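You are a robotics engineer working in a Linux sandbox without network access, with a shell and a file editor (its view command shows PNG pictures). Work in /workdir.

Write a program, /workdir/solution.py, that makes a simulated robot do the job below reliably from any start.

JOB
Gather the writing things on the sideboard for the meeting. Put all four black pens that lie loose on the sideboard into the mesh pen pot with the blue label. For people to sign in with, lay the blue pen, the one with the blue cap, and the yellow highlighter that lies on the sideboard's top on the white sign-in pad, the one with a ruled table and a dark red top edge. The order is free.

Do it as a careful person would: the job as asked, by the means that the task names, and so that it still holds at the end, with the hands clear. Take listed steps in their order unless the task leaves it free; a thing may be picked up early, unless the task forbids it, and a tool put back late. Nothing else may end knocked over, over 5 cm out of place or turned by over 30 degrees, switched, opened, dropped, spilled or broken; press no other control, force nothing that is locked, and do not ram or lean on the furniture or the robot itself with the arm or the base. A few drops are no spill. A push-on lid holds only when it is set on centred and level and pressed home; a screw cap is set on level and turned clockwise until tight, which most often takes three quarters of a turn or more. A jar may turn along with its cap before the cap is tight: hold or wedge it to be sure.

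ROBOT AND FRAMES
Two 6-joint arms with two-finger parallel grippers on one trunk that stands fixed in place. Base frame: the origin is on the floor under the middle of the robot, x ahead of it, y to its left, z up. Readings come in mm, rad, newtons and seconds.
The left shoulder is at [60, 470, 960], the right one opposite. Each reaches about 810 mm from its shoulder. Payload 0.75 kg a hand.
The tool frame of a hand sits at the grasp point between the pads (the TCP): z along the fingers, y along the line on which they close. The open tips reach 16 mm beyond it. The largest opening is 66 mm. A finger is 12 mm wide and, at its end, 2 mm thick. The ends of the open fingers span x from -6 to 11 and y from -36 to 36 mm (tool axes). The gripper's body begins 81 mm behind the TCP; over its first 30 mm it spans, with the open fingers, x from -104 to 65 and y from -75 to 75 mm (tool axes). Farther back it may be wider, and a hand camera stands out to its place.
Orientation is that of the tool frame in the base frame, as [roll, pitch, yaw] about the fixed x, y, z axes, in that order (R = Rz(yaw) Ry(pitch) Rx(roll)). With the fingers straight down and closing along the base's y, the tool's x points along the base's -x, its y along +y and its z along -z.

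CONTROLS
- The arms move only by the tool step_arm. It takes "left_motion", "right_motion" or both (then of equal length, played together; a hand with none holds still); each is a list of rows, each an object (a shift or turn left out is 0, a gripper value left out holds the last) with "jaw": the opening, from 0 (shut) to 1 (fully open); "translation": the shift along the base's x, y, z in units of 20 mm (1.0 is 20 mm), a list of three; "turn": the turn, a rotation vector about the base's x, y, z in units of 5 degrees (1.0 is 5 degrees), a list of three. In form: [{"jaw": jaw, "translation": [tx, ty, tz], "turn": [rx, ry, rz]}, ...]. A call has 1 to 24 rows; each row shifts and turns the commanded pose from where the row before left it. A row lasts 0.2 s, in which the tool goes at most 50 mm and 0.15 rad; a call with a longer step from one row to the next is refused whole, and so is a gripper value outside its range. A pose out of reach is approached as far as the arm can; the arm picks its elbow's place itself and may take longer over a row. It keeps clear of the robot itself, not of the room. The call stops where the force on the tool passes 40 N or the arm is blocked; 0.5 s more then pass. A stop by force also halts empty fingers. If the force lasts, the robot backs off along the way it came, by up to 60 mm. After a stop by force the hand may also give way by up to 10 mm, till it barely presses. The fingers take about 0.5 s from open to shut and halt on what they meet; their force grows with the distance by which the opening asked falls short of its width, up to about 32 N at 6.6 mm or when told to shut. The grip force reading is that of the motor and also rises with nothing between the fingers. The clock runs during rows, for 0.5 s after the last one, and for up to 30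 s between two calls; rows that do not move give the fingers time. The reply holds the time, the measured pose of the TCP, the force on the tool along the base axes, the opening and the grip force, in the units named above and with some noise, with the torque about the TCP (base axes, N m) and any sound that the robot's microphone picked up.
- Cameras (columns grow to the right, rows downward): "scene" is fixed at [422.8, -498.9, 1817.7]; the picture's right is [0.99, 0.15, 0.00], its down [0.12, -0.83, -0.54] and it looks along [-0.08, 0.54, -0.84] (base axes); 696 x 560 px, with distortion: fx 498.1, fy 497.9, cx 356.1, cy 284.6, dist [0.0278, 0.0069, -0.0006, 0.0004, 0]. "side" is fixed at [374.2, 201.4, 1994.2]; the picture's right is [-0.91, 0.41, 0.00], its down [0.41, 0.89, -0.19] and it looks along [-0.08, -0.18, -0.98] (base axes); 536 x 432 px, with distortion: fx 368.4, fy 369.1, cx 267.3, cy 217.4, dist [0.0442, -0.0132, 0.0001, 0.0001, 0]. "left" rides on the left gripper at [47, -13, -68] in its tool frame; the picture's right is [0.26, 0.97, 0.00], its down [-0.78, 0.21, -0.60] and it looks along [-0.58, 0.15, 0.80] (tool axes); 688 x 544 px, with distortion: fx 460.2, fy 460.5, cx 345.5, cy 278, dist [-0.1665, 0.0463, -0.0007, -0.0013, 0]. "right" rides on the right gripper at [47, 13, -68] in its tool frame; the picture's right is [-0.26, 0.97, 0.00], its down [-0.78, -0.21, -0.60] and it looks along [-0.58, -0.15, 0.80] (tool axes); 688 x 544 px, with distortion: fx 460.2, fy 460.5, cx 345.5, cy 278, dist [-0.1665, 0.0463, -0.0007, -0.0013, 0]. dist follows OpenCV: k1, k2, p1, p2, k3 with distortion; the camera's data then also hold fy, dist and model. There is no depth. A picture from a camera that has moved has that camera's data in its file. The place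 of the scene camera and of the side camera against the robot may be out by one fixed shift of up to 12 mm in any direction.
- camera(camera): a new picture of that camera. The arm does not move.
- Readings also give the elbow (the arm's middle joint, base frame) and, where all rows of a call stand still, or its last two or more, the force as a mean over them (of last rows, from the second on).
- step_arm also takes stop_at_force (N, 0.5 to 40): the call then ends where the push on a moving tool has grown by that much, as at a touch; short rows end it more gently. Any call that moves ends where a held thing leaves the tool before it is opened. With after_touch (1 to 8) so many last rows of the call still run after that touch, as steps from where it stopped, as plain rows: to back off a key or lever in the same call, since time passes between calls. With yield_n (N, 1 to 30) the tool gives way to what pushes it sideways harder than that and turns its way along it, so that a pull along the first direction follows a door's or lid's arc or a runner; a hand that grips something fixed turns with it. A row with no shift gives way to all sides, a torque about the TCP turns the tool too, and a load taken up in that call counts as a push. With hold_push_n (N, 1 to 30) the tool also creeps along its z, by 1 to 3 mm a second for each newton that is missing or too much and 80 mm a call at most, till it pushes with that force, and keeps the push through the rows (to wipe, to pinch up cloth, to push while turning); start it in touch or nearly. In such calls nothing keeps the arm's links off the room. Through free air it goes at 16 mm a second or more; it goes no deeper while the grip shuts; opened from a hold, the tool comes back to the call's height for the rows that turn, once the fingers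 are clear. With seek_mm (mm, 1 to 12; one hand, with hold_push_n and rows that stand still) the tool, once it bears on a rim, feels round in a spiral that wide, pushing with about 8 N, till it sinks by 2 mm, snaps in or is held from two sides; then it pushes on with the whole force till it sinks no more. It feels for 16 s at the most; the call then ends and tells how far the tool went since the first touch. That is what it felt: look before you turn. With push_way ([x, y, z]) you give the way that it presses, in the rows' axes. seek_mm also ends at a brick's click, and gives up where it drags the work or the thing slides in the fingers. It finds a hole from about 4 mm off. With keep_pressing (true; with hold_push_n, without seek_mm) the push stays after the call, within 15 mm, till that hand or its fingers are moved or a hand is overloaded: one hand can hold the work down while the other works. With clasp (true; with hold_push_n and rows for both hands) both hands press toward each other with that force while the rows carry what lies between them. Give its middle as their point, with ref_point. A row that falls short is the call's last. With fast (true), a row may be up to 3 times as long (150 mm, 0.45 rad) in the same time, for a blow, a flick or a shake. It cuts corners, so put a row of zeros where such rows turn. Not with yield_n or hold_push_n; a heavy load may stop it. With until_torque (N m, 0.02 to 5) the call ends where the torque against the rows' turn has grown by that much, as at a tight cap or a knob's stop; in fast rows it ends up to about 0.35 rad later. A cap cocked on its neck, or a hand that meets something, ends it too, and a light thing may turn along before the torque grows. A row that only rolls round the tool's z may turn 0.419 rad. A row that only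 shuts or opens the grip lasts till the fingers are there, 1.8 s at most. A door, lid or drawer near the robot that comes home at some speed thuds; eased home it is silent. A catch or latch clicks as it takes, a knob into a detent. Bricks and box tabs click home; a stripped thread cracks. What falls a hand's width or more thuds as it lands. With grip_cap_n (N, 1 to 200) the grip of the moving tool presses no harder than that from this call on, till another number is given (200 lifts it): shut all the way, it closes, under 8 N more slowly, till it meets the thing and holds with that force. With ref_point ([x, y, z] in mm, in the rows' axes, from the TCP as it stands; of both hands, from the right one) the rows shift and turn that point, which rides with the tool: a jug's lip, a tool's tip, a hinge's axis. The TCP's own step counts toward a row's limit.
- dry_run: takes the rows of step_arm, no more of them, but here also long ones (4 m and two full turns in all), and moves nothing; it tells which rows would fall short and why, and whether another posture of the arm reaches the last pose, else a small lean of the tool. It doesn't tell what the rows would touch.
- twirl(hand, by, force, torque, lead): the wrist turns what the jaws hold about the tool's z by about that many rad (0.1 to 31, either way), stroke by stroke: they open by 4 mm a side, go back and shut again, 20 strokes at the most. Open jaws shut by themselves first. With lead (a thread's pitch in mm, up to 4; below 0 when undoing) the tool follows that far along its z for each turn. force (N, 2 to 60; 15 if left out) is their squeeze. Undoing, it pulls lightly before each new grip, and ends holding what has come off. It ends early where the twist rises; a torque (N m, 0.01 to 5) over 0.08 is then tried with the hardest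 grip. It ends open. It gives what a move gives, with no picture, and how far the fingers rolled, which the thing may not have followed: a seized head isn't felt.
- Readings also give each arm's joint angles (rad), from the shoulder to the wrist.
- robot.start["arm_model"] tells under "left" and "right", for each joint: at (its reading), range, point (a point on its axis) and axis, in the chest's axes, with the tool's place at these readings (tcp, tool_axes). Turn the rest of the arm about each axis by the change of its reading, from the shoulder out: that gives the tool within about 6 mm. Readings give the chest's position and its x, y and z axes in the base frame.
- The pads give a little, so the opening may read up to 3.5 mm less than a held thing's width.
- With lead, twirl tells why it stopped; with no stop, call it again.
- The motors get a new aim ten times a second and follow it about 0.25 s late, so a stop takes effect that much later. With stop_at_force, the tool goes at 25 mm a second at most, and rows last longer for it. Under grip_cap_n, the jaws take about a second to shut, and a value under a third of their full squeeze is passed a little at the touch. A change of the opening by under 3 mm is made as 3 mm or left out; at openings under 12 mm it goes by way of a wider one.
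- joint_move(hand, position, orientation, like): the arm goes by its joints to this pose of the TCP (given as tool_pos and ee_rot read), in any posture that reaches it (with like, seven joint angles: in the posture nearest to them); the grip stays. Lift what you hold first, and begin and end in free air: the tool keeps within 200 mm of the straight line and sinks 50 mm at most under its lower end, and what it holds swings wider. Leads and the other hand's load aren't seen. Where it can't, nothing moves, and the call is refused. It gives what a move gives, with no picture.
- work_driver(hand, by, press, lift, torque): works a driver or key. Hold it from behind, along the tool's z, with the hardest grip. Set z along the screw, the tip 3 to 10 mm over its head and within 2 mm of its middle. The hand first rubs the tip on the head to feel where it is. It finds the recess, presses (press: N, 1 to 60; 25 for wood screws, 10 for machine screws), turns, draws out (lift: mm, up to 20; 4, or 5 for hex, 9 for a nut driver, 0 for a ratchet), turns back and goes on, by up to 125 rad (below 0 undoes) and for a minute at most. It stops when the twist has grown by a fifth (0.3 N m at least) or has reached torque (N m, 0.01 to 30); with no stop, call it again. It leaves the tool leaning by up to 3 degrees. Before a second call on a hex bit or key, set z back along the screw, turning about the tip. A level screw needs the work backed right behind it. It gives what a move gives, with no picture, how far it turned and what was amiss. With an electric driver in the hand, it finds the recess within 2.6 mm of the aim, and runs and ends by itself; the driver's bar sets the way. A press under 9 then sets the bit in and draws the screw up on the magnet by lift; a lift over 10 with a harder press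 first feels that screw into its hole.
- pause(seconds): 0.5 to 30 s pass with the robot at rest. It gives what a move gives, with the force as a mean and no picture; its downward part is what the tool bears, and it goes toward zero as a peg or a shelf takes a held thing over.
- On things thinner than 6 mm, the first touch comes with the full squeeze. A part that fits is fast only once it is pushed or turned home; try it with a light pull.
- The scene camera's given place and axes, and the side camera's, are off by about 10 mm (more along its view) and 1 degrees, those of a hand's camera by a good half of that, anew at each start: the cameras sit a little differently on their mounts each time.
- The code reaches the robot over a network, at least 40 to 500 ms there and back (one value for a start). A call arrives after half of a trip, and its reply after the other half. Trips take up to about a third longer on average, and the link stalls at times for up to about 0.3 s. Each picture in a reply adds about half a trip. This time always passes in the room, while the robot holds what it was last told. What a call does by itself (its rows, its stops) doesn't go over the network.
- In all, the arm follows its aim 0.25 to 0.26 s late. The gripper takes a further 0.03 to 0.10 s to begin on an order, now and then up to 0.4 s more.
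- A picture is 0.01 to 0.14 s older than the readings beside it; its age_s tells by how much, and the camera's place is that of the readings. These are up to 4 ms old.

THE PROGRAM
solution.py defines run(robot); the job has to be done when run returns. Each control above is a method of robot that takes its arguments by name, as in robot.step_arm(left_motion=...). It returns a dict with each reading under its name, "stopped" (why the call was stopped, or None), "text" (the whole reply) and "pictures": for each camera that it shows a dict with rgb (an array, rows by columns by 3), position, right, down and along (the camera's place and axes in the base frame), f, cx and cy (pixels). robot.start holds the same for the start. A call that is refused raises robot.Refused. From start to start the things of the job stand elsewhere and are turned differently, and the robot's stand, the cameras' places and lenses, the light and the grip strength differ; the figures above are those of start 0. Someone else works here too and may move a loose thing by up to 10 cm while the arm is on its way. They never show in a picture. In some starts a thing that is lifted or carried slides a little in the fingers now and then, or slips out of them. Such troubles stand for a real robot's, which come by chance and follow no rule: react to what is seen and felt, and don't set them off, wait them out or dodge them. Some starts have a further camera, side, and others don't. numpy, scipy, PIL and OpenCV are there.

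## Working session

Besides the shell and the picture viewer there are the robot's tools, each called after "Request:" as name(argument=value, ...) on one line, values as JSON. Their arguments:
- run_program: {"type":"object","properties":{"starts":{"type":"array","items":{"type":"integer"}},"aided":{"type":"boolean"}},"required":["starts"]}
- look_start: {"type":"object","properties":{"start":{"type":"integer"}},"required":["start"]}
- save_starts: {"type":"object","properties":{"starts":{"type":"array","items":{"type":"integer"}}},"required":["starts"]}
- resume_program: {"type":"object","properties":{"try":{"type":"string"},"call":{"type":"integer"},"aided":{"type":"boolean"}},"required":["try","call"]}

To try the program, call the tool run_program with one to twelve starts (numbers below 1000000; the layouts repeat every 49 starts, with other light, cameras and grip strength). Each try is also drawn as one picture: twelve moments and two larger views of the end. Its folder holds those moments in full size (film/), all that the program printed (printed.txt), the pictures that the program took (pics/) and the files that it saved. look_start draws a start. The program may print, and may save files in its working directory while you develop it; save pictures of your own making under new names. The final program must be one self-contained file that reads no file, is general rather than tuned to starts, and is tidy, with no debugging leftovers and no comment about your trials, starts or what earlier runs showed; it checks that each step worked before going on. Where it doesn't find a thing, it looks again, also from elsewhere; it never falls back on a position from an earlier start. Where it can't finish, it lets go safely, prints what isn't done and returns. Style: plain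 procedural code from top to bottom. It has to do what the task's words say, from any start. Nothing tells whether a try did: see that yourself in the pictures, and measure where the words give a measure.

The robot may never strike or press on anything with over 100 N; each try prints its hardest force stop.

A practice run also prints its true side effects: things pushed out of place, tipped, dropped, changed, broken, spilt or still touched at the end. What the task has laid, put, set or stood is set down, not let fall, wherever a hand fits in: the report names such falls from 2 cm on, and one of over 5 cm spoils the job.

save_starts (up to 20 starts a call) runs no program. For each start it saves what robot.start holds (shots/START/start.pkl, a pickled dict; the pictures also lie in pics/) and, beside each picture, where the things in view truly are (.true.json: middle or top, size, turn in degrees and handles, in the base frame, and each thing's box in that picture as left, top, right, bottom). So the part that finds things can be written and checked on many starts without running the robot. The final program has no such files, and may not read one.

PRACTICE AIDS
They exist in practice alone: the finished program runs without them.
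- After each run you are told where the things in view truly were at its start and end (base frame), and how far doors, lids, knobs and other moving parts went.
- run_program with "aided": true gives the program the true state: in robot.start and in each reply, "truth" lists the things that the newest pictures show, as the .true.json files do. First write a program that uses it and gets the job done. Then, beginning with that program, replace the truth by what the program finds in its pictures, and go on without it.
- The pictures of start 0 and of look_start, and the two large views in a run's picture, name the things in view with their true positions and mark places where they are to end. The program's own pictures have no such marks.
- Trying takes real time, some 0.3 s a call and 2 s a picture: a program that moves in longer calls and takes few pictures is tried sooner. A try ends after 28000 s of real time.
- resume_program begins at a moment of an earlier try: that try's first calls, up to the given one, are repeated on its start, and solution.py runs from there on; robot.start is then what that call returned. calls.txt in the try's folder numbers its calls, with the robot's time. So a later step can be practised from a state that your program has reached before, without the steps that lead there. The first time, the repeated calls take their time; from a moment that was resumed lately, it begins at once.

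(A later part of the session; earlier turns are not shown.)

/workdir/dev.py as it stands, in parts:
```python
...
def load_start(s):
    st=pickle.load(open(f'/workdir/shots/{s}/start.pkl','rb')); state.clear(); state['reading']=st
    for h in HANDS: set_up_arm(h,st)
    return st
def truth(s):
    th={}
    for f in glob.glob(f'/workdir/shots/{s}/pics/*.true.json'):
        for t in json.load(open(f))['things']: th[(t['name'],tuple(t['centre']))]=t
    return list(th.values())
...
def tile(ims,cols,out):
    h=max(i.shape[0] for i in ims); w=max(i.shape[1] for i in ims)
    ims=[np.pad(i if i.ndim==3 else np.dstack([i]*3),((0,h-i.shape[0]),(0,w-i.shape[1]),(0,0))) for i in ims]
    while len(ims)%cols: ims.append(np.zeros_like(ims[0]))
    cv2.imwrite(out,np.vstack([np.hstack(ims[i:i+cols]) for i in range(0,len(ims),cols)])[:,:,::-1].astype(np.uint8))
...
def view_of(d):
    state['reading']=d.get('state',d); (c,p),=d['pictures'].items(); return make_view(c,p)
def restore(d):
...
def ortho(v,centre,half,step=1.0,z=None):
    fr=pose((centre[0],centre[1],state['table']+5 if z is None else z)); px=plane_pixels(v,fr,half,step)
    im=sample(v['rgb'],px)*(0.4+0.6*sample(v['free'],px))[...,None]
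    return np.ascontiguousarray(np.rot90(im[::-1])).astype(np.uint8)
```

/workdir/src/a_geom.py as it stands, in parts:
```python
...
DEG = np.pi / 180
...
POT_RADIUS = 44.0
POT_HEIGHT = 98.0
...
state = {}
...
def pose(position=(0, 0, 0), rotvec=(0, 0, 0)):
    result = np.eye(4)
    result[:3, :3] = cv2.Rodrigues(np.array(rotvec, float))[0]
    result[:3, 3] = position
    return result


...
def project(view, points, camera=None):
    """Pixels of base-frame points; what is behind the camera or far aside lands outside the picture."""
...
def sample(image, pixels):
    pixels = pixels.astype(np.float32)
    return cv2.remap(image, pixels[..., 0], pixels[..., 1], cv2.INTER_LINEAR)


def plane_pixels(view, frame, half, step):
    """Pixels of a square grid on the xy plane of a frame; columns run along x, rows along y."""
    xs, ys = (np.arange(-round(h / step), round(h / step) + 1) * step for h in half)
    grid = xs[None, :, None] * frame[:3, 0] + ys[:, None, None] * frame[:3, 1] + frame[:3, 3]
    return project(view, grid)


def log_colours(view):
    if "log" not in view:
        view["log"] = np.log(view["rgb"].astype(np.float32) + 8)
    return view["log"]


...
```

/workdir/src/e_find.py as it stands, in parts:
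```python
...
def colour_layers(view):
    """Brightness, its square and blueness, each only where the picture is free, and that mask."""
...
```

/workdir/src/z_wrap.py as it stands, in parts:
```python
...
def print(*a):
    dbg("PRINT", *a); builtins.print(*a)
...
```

View /workdir/v/a.png

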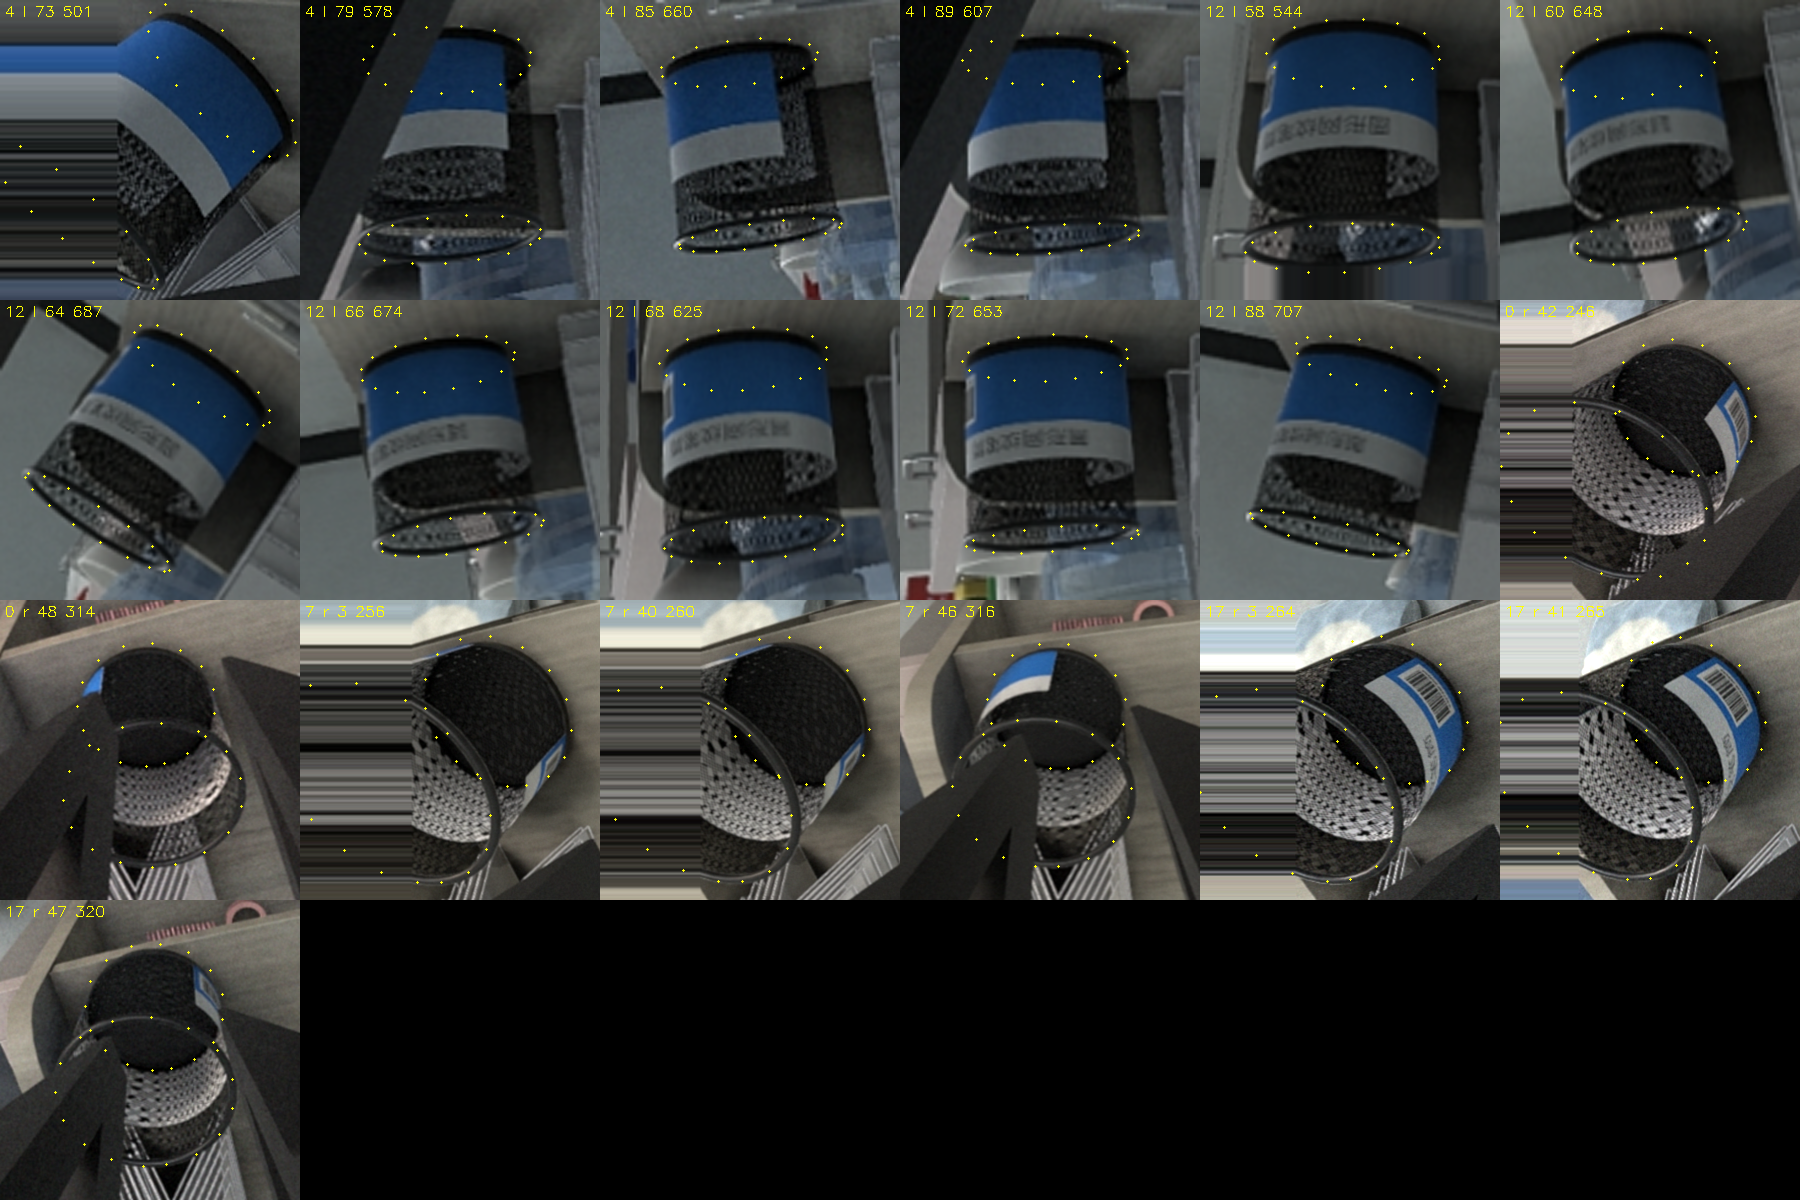

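```bash
cd /workdir && cat > src/f_pots.py <<'E'
def pot_scores(view, middle, reach, step):
    """For each cell round a place, how well a black foot ring and rim fit there, and how much of them is in sight."""
    cells, border = int(reach / step), int(54 / step)
    layers = colour_layers(view)[..., ::3]
    foot, rim = (sample(layers, plane_pixels(view, pose((*middle[:2], state["table"] + height)),
                                             [(cells + border) * step] * 2, step)) for height in (1, POT_HEIGHT - 2))
    foot, rim = (np.where(flat[..., 1] > 0.99, flat[..., 0], np.nan) for flat in (foot, rim))
    offsets = np.arange(-cells, cells + 1) * step
    to_camera = view["pose"][:3, 3] - np.dstack([*np.meshgrid(middle[0] + offsets, middle[1] + offsets),
                                                 np.full((len(offsets),) * 2, state["table"])])
    score, seen = np.zeros((2, *to_camera.shape[:2]))
    angles = np.arange(0, 360, 10) * DEG
    for outward in np.c_[np.cos(angles), np.sin(angles)]:
        def ring(flat, radius):
            column, row = np.round(outward * radius / step).astype(int) + border
            return flat[row:row + len(offsets), column:column + len(offsets)]
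        facing = to_camera[..., :2] @ outward > -0.1 * to_camera[..., 2]
        black = ring(foot, POT_RADIUS - 6.5)
        foot_edge = np.minimum(ring(foot, POT_RADIUS + 1), ring(foot, POT_RADIUS + 8)) - black
        rim_edge = np.fmax(ring(rim, POT_RADIUS + 5), ring(rim, POT_RADIUS - 9)) - ring(rim, POT_RADIUS - 2)
        for cue in (np.where(facing, foot_edge / 0.4, np.nan), np.where(facing, np.nan, rim_edge / 0.25)):
            score += np.nan_to_num(np.clip(cue, -1, 1))
            seen += np.isfinite(cue)
    return score / len(angles), seen / len(angles)
E
cat > t25.py <<'E'
from dev import *
V=pickle.load(open('views.pkl','rb'))
for v in V:
    s=int(v['run'].split('start')[1]); pot=np.array([t for t in truth(s) if t['name']=='blue-labelled pen pot'][0]['centre'])
    v['free']=v['free'].astype(np.float32); state['table']=900; pad=v['pad'][:3,3]; red=pad+(140,-135,0)
    mid=pad+(0,-100,0); t=time.time()
    sc,seen=pot_scores(v,mid,340,2.0); t=time.time()-t
    pk=np.argwhere((sc==ndimage.maximum_filter(sc,31))&(sc>0.3)); out=''
    for r,c in sorted(pk,key=lambda p:-sc[tuple(p)]):
        p=mid[:2]+(np.array([c,r])-170)*2
        if np.linalg.norm(p-pot[:2])<20: out+=' BLUE %.2f/%.2f %s'%(sc[r,c],seen[r,c],(p-pot[:2]).round())
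        elif np.linalg.norm(p-red[:2])<25: out+=' red %.2f/%.2f %s'%(sc[r,c],seen[r,c],(p-red[:2]).round())
        elif sc[r,c]>0.42: out+=' ??? %.2f/%.2f %s'%(sc[r,c],seen[r,c],(p-pad[:2]).round())
    for nm,q in (('blue',pot),('red',red)):
        c,r=np.round((q[:2]-mid[:2])/2+170).astype(int)
        if seen[r,c]>0.6 and nm.lower() not in out.lower(): out+=' MISS %s %.2f/%.2f'%(nm,sc[r-3:r+4,c-3:c+4].max(),seen[r,c])
    if out: print(s,v['hand'][0],v['i'],out)
    v.pop('layers'); v.pop('log')
print(t)
E
python t25.py
```

```text
4 r 3  red 0.94/0.94 [ 4. -9.]
4 r 5  red 0.44/0.44 [  4. -13.] red 0.44/0.44 [  6. -13.] red 0.44/0.44 [  2. -11.] red 0.44/0.44 [  4. -11.] red 0.44/0.44 [  6. -11.]
4 r 7  red 0.86/0.86 [  4. -15.] red 0.86/0.86 [  2. -13.] red 0.86/0.86 [  4. -13.]
4 r 9  red 0.64/0.67 [  8. -13.]
4 r 11  red 1.00/1.00 [  2. -13.] red 1.00/1.00 [  4. -13.]
4 r 13  red 0.94/1.00 [  4. -15.] ??? 0.45/0.92 [  58. -154.]
4 r 19  red 0.81/0.81 [ 0. -9.] red 0.81/0.81 [ 2. -9.] ??? 0.48/1.00 [ 30. 156.]
4 r 23  red 0.50/0.50 [  0. -13.] red 0.50/0.50 [  0. -11.] red 0.50/0.50 [  2. -11.] ??? 0.44/1.00 [   4. -120.]
4 r 25  red 0.36/0.36 [  0. -15.] red 0.36/0.36 [  2. -15.] red 0.36/0.36 [  4. -15.] red 0.36/0.36 [ -2. -13.] red 0.36/0.36 [  0. -13.] red 0.36/0.36 [  2. -13.] red 0.36/0.36 [  0. -11.]
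4 r 27  red 0.39/0.42 [  0. -17.]
4 r 29  red 0.83/0.83 [  0. -13.] red 0.83/0.83 [  2. -13.] red 0.83/0.83 [  4. -13.] red 0.83/0.83 [  2. -11.]
4 r 31  red 0.74/0.75 [ -2. -13.]
4 r 33  red 0.53/0.53 [  2. -13.] red 0.53/0.53 [  4. -13.] red 0.53/0.53 [  6. -13.] red 0.53/0.53 [  8. -13.] red 0.53/0.53 [  2. -11.] red 0.53/0.53 [  4. -11.] red 0.53/0.53 [  6. -11.] red 0.53/0.53 [  8. -11.] red 0.53/0.53 [ 2. -9.] red 0.53/0.53 [ 4. -9.] red 0.53/0.53 [ 6. -9.] red 0.53/0.53 [ 8. -9.]
4 l 59  red 0.76/1.00 [  4. -13.]
4 l 61  red 0.88/1.00 [  2. -17.]
4 l 63  red 0.84/1.00 [  4. -17.]
4 l 65  red 0.82/1.00 [  4. -17.]
4 l 67  red 0.84/1.00 [  2. -17.]
4 l 69  red 0.82/1.00 [  4. -17.]
4 l 71  red 0.96/1.00 [  4. -15.]
4 l 73  red 0.96/1.00 [  4. -15.] BLUE 0.57/0.58 [0. 2.]
4 l 75  red 0.88/1.00 [  2. -17.] ??? 0.43/1.00 [  12. -154.]
4 l 77  red 0.85/1.00 [  4. -17.] ??? 0.53/0.83 [   8. -184.]
4 l 79  red 0.92/1.00 [  4. -15.] BLUE 0.66/0.72 [0. 4.] ??? 0.46/1.00 [   2. -184.] ??? 0.43/1.00 [ -2. -66.] ??? 0.43/1.00 [ -36. -416.]
4 l 81  red 0.80/1.00 [  6. -13.] BLUE 0.39/0.39 [-2.  4.]
4 l 83  red 0.82/1.00 [  6. -15.] ??? 0.58/1.00 [   0. -182.] BLUE 0.49/0.50 [-2.  0.] ??? 0.43/1.00 [ -46. -158.]
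4 l 85  BLUE 0.96/1.00 [2. 4.] red 0.63/0.86 [  2. -15.] ??? 0.52/1.00 [ -84. -160.] ??? 0.46/1.00 [  -2. -186.]
4 l 87  red 0.85/1.00 [  6. -17.] ??? 0.51/1.00 [-24.  74.] ??? 0.43/1.00 [-24. -38.]
4 l 89  red 0.77/1.00 [  6. -15.] BLUE 0.74/0.75 [-2.  0.] ??? 0.58/1.00 [-54. 110.] ??? 0.47/1.00 [   2. -182.] ??? 0.45/1.00 [  42. -160.] ??? 0.43/0.86 [ -74. -158.]
12 r 4  red 1.00/1.00 [  2. -13.] red 1.00/1.00 [  4. -13.] red 1.00/1.00 [  6. -13.] ??? 0.47/0.75 [  36. -144.]
12 r 6  red 0.69/0.69 [  6. -11.]
12 r 8  ??? 0.43/1.00 [ 18. 120.] red 0.33/0.33 [ 4. -9.] red 0.33/0.33 [ 2. -7.]
12 r 10  red 0.85/0.86 [  4. -13.]
12 r 12  red 0.33/0.33 [ -2. -11.]
12 r 18  red 0.67/0.69 [  0. -11.]
12 r 22  red 0.69/0.69 [ -2. -13.]
12 r 24  red 0.39/0.39 [  0. -13.]
12 r 26  red 0.97/1.00 [  8. -13.]
12 r 28  red 0.95/1.00 [  8. -15.] BLUE 0.30/0.33 [6. 3.]
12 r 30  red 0.79/0.81 [  6. -11.]
12 r 32  red 0.75/0.75 [ -2. -13.] red 0.75/0.75 [  4. -13.] red 0.75/0.75 [  2. -11.] red 0.75/0.75 [  4. -11.]
12 l 58  red 0.88/1.00 [  4. -13.] BLUE 0.84/1.00 [-2.  7.] ??? 0.48/1.00 [  -2. -180.] ??? 0.43/1.00 [ -96. -254.] ??? 0.43/1.00 [-114. -180.]
12 l 60  BLUE 0.90/1.00 [0. 5.] red 0.48/0.50 [  2. -15.] ??? 0.48/0.78 [-292. -178.] ??? 0.47/1.00 [ -64. -408.] ??? 0.47/1.00 [ -88. -152.] ??? 0.46/1.00 [-292. -242.] ??? 0.44/1.00 [  -4. -180.]
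12 l 62  red 0.83/1.00 [  6. -13.] ??? 0.50/0.92 [   2. -182.]
12 l 64  BLUE 0.92/1.00 [2. 5.] red 0.79/1.00 [  6. -17.] ??? 0.59/1.00 [  -2. -184.] ??? 0.49/1.00 [ 38. 116.] ??? 0.45/1.00 [ -90. -162.] ??? 0.43/1.00 [-74. 106.]
12 l 66  BLUE 0.94/1.00 [-2.  3.] ??? 0.56/1.00 [  -4. -184.] ??? 0.52/1.00 [ -86. -154.] red 0.46/0.53 [  2. -17.]
12 l 68  BLUE 0.92/1.00 [-2.  5.] red 0.87/1.00 [  4. -15.] ??? 0.47/1.00 [   2. -184.] ??? 0.43/1.00 [ -94. -256.] ??? 0.43/0.83 [-122. -154.] ??? 0.43/1.00 [  54. -154.] ??? 0.42/1.00 [-134. -264.]
12 l 70  red 0.80/1.00 [  8. -13.] ??? 0.55/1.00 [   4. -184.]
12 l 72  BLUE 0.90/1.00 [-4.  3.] red 0.76/1.00 [  4. -13.] ??? 0.54/1.00 [-52. 118.] ??? 0.50/1.00 [-108.  114.] ??? 0.50/1.00 [ -40. -162.] ??? 0.47/0.97 [-128. -160.] ??? 0.44/1.00 [   4. -182.]
12 l 74  red 0.80/1.00 [  6. -19.] ??? 0.60/1.00 [  12. -184.]
12 l 76  red 0.95/1.00 [  6. -13.] BLUE 0.44/0.44 [-2.  5.]
12 l 78  red 0.90/1.00 [  4. -15.] ??? 0.50/1.00 [  14. -184.]
12 l 80  red 0.96/1.00 [  6. -11.]
12 l 82  red 0.95/1.00 [  4. -15.]
12 l 84  red 0.94/1.00 [  4. -13.] ??? 0.43/1.00 [  58. -146.]
12 l 86  red 0.96/1.00 [  4. -13.] ??? 0.44/1.00 [28. 10.] BLUE 0.34/0.36 [0. 7.]
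12 l 88  BLUE 0.98/1.00 [ 0. -5.] ??? 0.56/1.00 [   2. -186.] red 0.55/0.61 [  4. -21.] ??? 0.54/1.00 [ -58. -166.] ??? 0.54/1.00 [-328. -396.] ??? 0.52/1.00 [-36. 110.] ??? 0.49/0.92 [-236. -178.] ??? 0.43/1.00 [-240. -360.] ??? 0.43/0.58 [-332. -244.] ??? 0.42/1.00 [-88.  22.]
0 r 3  red 0.98/1.00 [  4. -11.] ??? 0.51/1.00 [  14. -182.] BLUE 0.44/0.56 [4. 9.]
0 r 6  red 0.53/0.53 [  2. -15.] red 0.53/0.53 [  4. -15.] red 0.53/0.53 [  0. -13.] red 0.53/0.53 [  4. -13.] red 0.53/0.53 [  0. -11.] red 0.53/0.53 [  2. -11.] red 0.53/0.53 [  4. -11.] red 0.53/0.53 [ 0. -9.] red 0.53/0.53 [ 2. -9.] red 0.53/0.53 [ 4. -9.] ??? 0.46/0.69 [  -4. -186.] BLUE 0.31/0.31 [4. 3.] BLUE 0.31/0.31 [4. 5.]
0 r 9  red 0.53/0.53 [  0. -13.] red 0.53/0.53 [  2. -13.] red 0.53/0.53 [  4. -13.] red 0.53/0.53 [  6. -13.] red 0.53/0.53 [  0. -11.] red 0.53/0.53 [  2. -11.] red 0.53/0.53 [  4. -11.] red 0.53/0.53 [  6. -11.]
0 r 12  ??? 0.43/1.00 [-24.  -8.]
0 r 15  red 0.53/0.53 [  0. -13.] red 0.53/0.53 [  2. -13.] red 0.53/0.53 [  4. -13.]
0 r 18  red 0.82/0.86 [  0. -11.]
0 r 21  red 0.90/1.00 [  4. -13.]
0 r 24  red 0.95/1.00 [  4. -13.]
0 r 27  red 0.40/0.44 [  6. -15.] BLUE 0.37/0.39 [2. 7.]
0 r 30  red 0.33/0.39 [ -2. -15.]
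0 r 33  BLUE 0.34/0.36 [-2.  7.]
0 r 36  red 0.35/0.36 [  2. -15.]
0 r 42  red 0.56/0.56 [  4. -15.] BLUE 0.54/0.69 [2. 9.]
0 r 45  red 0.44/0.44 [ 0. -9.] red 0.44/0.44 [ 2. -9.] BLUE 0.32/0.33 [4. 5.]
0 r 48  BLUE 0.61/0.64 [0. 7.]
0 l 53  ??? 0.42/1.00 [ -6. 240.]
0 l 73  red 0.58/0.67 [  0. -15.]
7 r 3  red 1.00/1.00 [  4. -11.] BLUE 0.54/0.61 [-7.  2.] ??? 0.54/1.00 [  16. -180.]
7 r 6  red 0.61/0.61 [  0. -13.] ??? 0.45/0.69 [  -6. -184.]
7 r 8  red 0.53/0.53 [  0. -13.] red 0.53/0.53 [  2. -13.] red 0.53/0.53 [  4. -13.] red 0.53/0.53 [  6. -13.] red 0.53/0.53 [  0. -11.] red 0.53/0.53 [  2. -11.] red 0.53/0.53 [  4. -11.] red 0.53/0.53 [  6. -11.]
7 r 14  red 0.50/0.50 [  0. -17.] red 0.50/0.50 [  2. -17.] red 0.50/0.50 [  0. -15.] red 0.50/0.50 [  2. -15.] red 0.50/0.50 [  4. -15.] red 0.50/0.50 [  0. -13.] red 0.50/0.50 [  2. -13.] red 0.50/0.50 [  4. -13.] red 0.50/0.50 [  6. -13.]
7 r 17  red 0.57/0.64 [  6. -11.]
7 r 20  red 0.65/0.75 [  6. -15.]
7 r 23  red 0.62/0.64 [ -2. -15.]
7 r 26  red 0.54/0.61 [  4. -15.] BLUE 0.42/0.42 [-5.  4.]
7 r 29  red 0.42/0.64 [  0. -17.]
7 r 32  red 0.38/0.69 [  0. -17.]
7 r 34  red 0.39/0.39 [ -2. -13.] red 0.39/0.39 [  0. -13.] red 0.39/0.39 [  2. -13.]
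7 r 40  BLUE 0.59/0.72 [3. 8.] red 0.55/0.56 [  2. -15.]
7 r 43  red 0.42/0.42 [  0. -13.] red 0.42/0.42 [  2. -13.] red 0.42/0.42 [  0. -11.] red 0.42/0.42 [  2. -11.] red 0.42/0.42 [  4. -11.] red 0.42/0.42 [ 0. -9.] red 0.42/0.42 [ 2. -9.] red 0.42/0.42 [ 4. -9.]
7 r 46  ??? 0.47/0.86 [-162. -320.] BLUE 0.46/0.72 [-3.  4.]
7 l 58  red 0.51/0.53 [  2. -17.]
7 l 61  ??? 0.43/1.00 [-14. 146.]
7 l 73  red 0.89/1.00 [  0. -15.]
17 r 3  red 1.00/1.00 [  2. -13.] red 1.00/1.00 [  4. -13.] red 1.00/1.00 [  6. -13.] red 1.00/1.00 [  4. -11.] BLUE 0.52/0.72 [5. 8.] ??? 0.50/1.00 [  20. -180.]
17 r 6  red 0.69/0.69 [  0. -13.] ??? 0.46/0.72 [   0. -182.] BLUE 0.33/0.36 [7. 6.]
17 r 8  red 0.53/0.53 [  0. -13.] red 0.53/0.53 [  2. -13.] red 0.53/0.53 [  4. -13.] red 0.53/0.53 [  0. -11.] red 0.53/0.53 [  2. -11.] red 0.53/0.53 [  4. -11.]
17 r 14  red 0.56/0.56 [  2. -15.] red 0.56/0.56 [  0. -13.] red 0.56/0.56 [  2. -13.] red 0.56/0.56 [  4. -13.] ??? 0.48/1.00 [ -12. -148.]
17 r 17  red 0.72/0.78 [  8. -13.]
17 r 20  red 0.79/0.86 [  4. -13.]
17 r 23  red 0.75/0.83 [  4. -15.]
17 r 26  red 0.41/0.42 [  6. -15.] BLUE 0.32/0.36 [3. 6.]
17 r 29  red 0.33/0.47 [  4. -17.]
17 r 32  BLUE 0.30/0.36 [1. 8.]
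17 r 35  red 0.32/0.33 [  0. -15.]
17 r 41  BLUE 0.53/0.75 [5. 8.] red 0.36/0.39 [  4. -17.]
17 r 44  red 0.67/0.67 [  0. -13.] red 0.67/0.67 [  2. -13.] red 0.67/0.67 [  4. -13.] BLUE 0.34/0.36 [7. 6.]
17 r 47  BLUE 0.55/0.75 [-3.  4.] ??? 0.44/0.86 [-162. -316.]
17 l 59  red 0.52/0.53 [  4. -17.]
17 l 68  ??? 0.44/0.58 [-124.  146.]
17 l 74  red 0.86/1.00 [  2. -11.]
0.08568596839904785
```

```bash
cd /workdir && python - <<'E'
from dev import *
V=pickle.load(open('views.pkl','rb'))
ims=[]; state['table']=900
for v in V:
    v['free']=v['free'].astype(np.float32); pad=v['pad'][:3,3]
    c=pad+(-130,418,0)
    px=project(v,np.array([c+(d,0,0) for d in range(-60,61,10)])); fr=sample(v['free'],px[None])[0].mean()
    if fr>0.8:
        im=ortho(v,c,(110,60),0.5,z=908); im=np.clip(im*(150/np.percentile(v['rgb'],80)),0,255).astype(np.uint8)
        cv2.putText(im,f"{v['run'][4:]} {v['hand'][0]} {v['i']} {np.linalg.norm(v['pose'][:3,3]-c):.0f}",(4,16),0,0.5,(255,255,0),1); ims.append(im)
        L=log_colours(v); y=sample(L,px[None,2:-2])[0].mean(0); print(v['run'],v['hand'],v['i'],np.exp(y)-8,(y[0]+y[1])/2-y[2],y[0]-y[1])
print(len(ims)); tile(ims[:21],7,'v/a.png')
E
```

```text
006_start4 right 19 [151.55 136.32  23.29] 1.5789537 0.10033369
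006_start4 right 23 [149.68 134.63  26.77] 1.4617181 0.10031319
006_start12 right 12 [117.39 113.27  29.12] 1.2006552 0.03342676
006_start12 right 14 [107.85 104.08  25.75] 1.2167952 0.03309107
006_start12 right 16 [104.27 100.37  23.41] 1.2561529 0.035334587
006_start12 right 18 [119.32 114.92  25.02] 1.3321552 0.035129547
6
```

View /workdir/v/a.png

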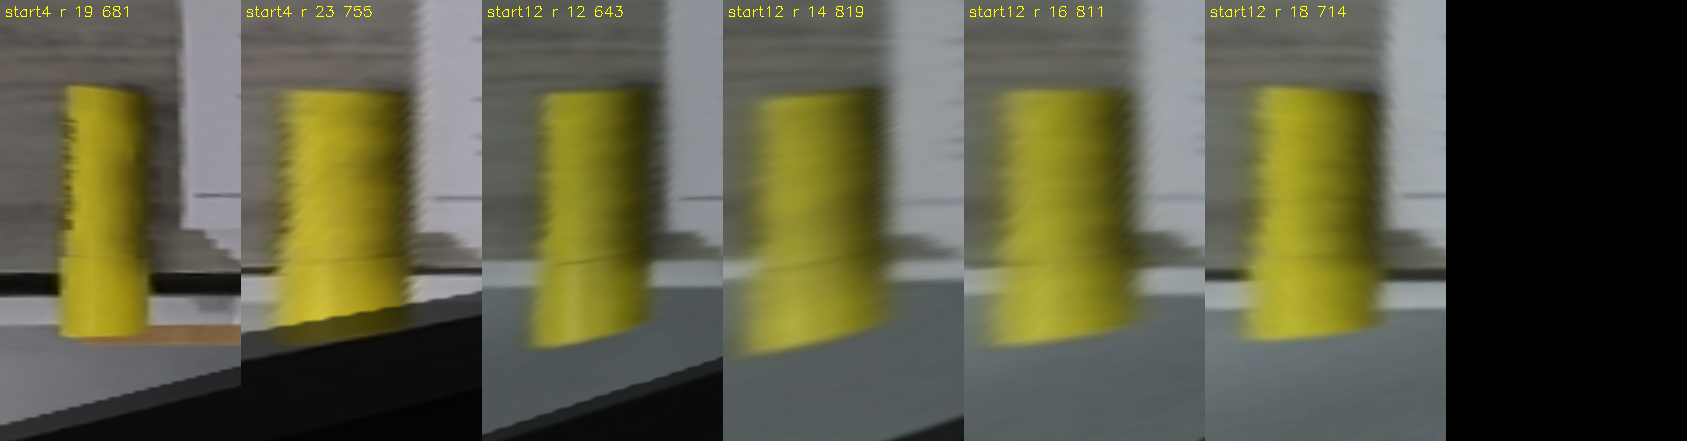

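```bash
cd /workdir && python - <<'E'
from dev import *
L=pickle.load(open('runs/008_start0/log.pkl','rb')); ims=[]
for i in (31,35,39,136,140,144):
    im=L[i]['pictures']['left']['rgb']; im=np.clip(im*(150/np.percentile(im,80)),0,255).astype(np.uint8); cv2.putText(im,str(i),(4,16),0,0.6,(255,255,0),2); ims.append(im)
tile(ims,3,'v/a.png')
print(state.keys()); load_start(0); print(state['right']['limits'],state['right']['shape'])
E
```

```text
dict_keys([])
[[-3.05  3.05]
 [-1.62  1.42]
 [ 0.3   2.91]
 [-3.05  3.05]
 [ 0.25  2.2 ]
 [-3.05  3.05]] [  60.   -469.9   960.1   305.83  300.03  199.81]
```

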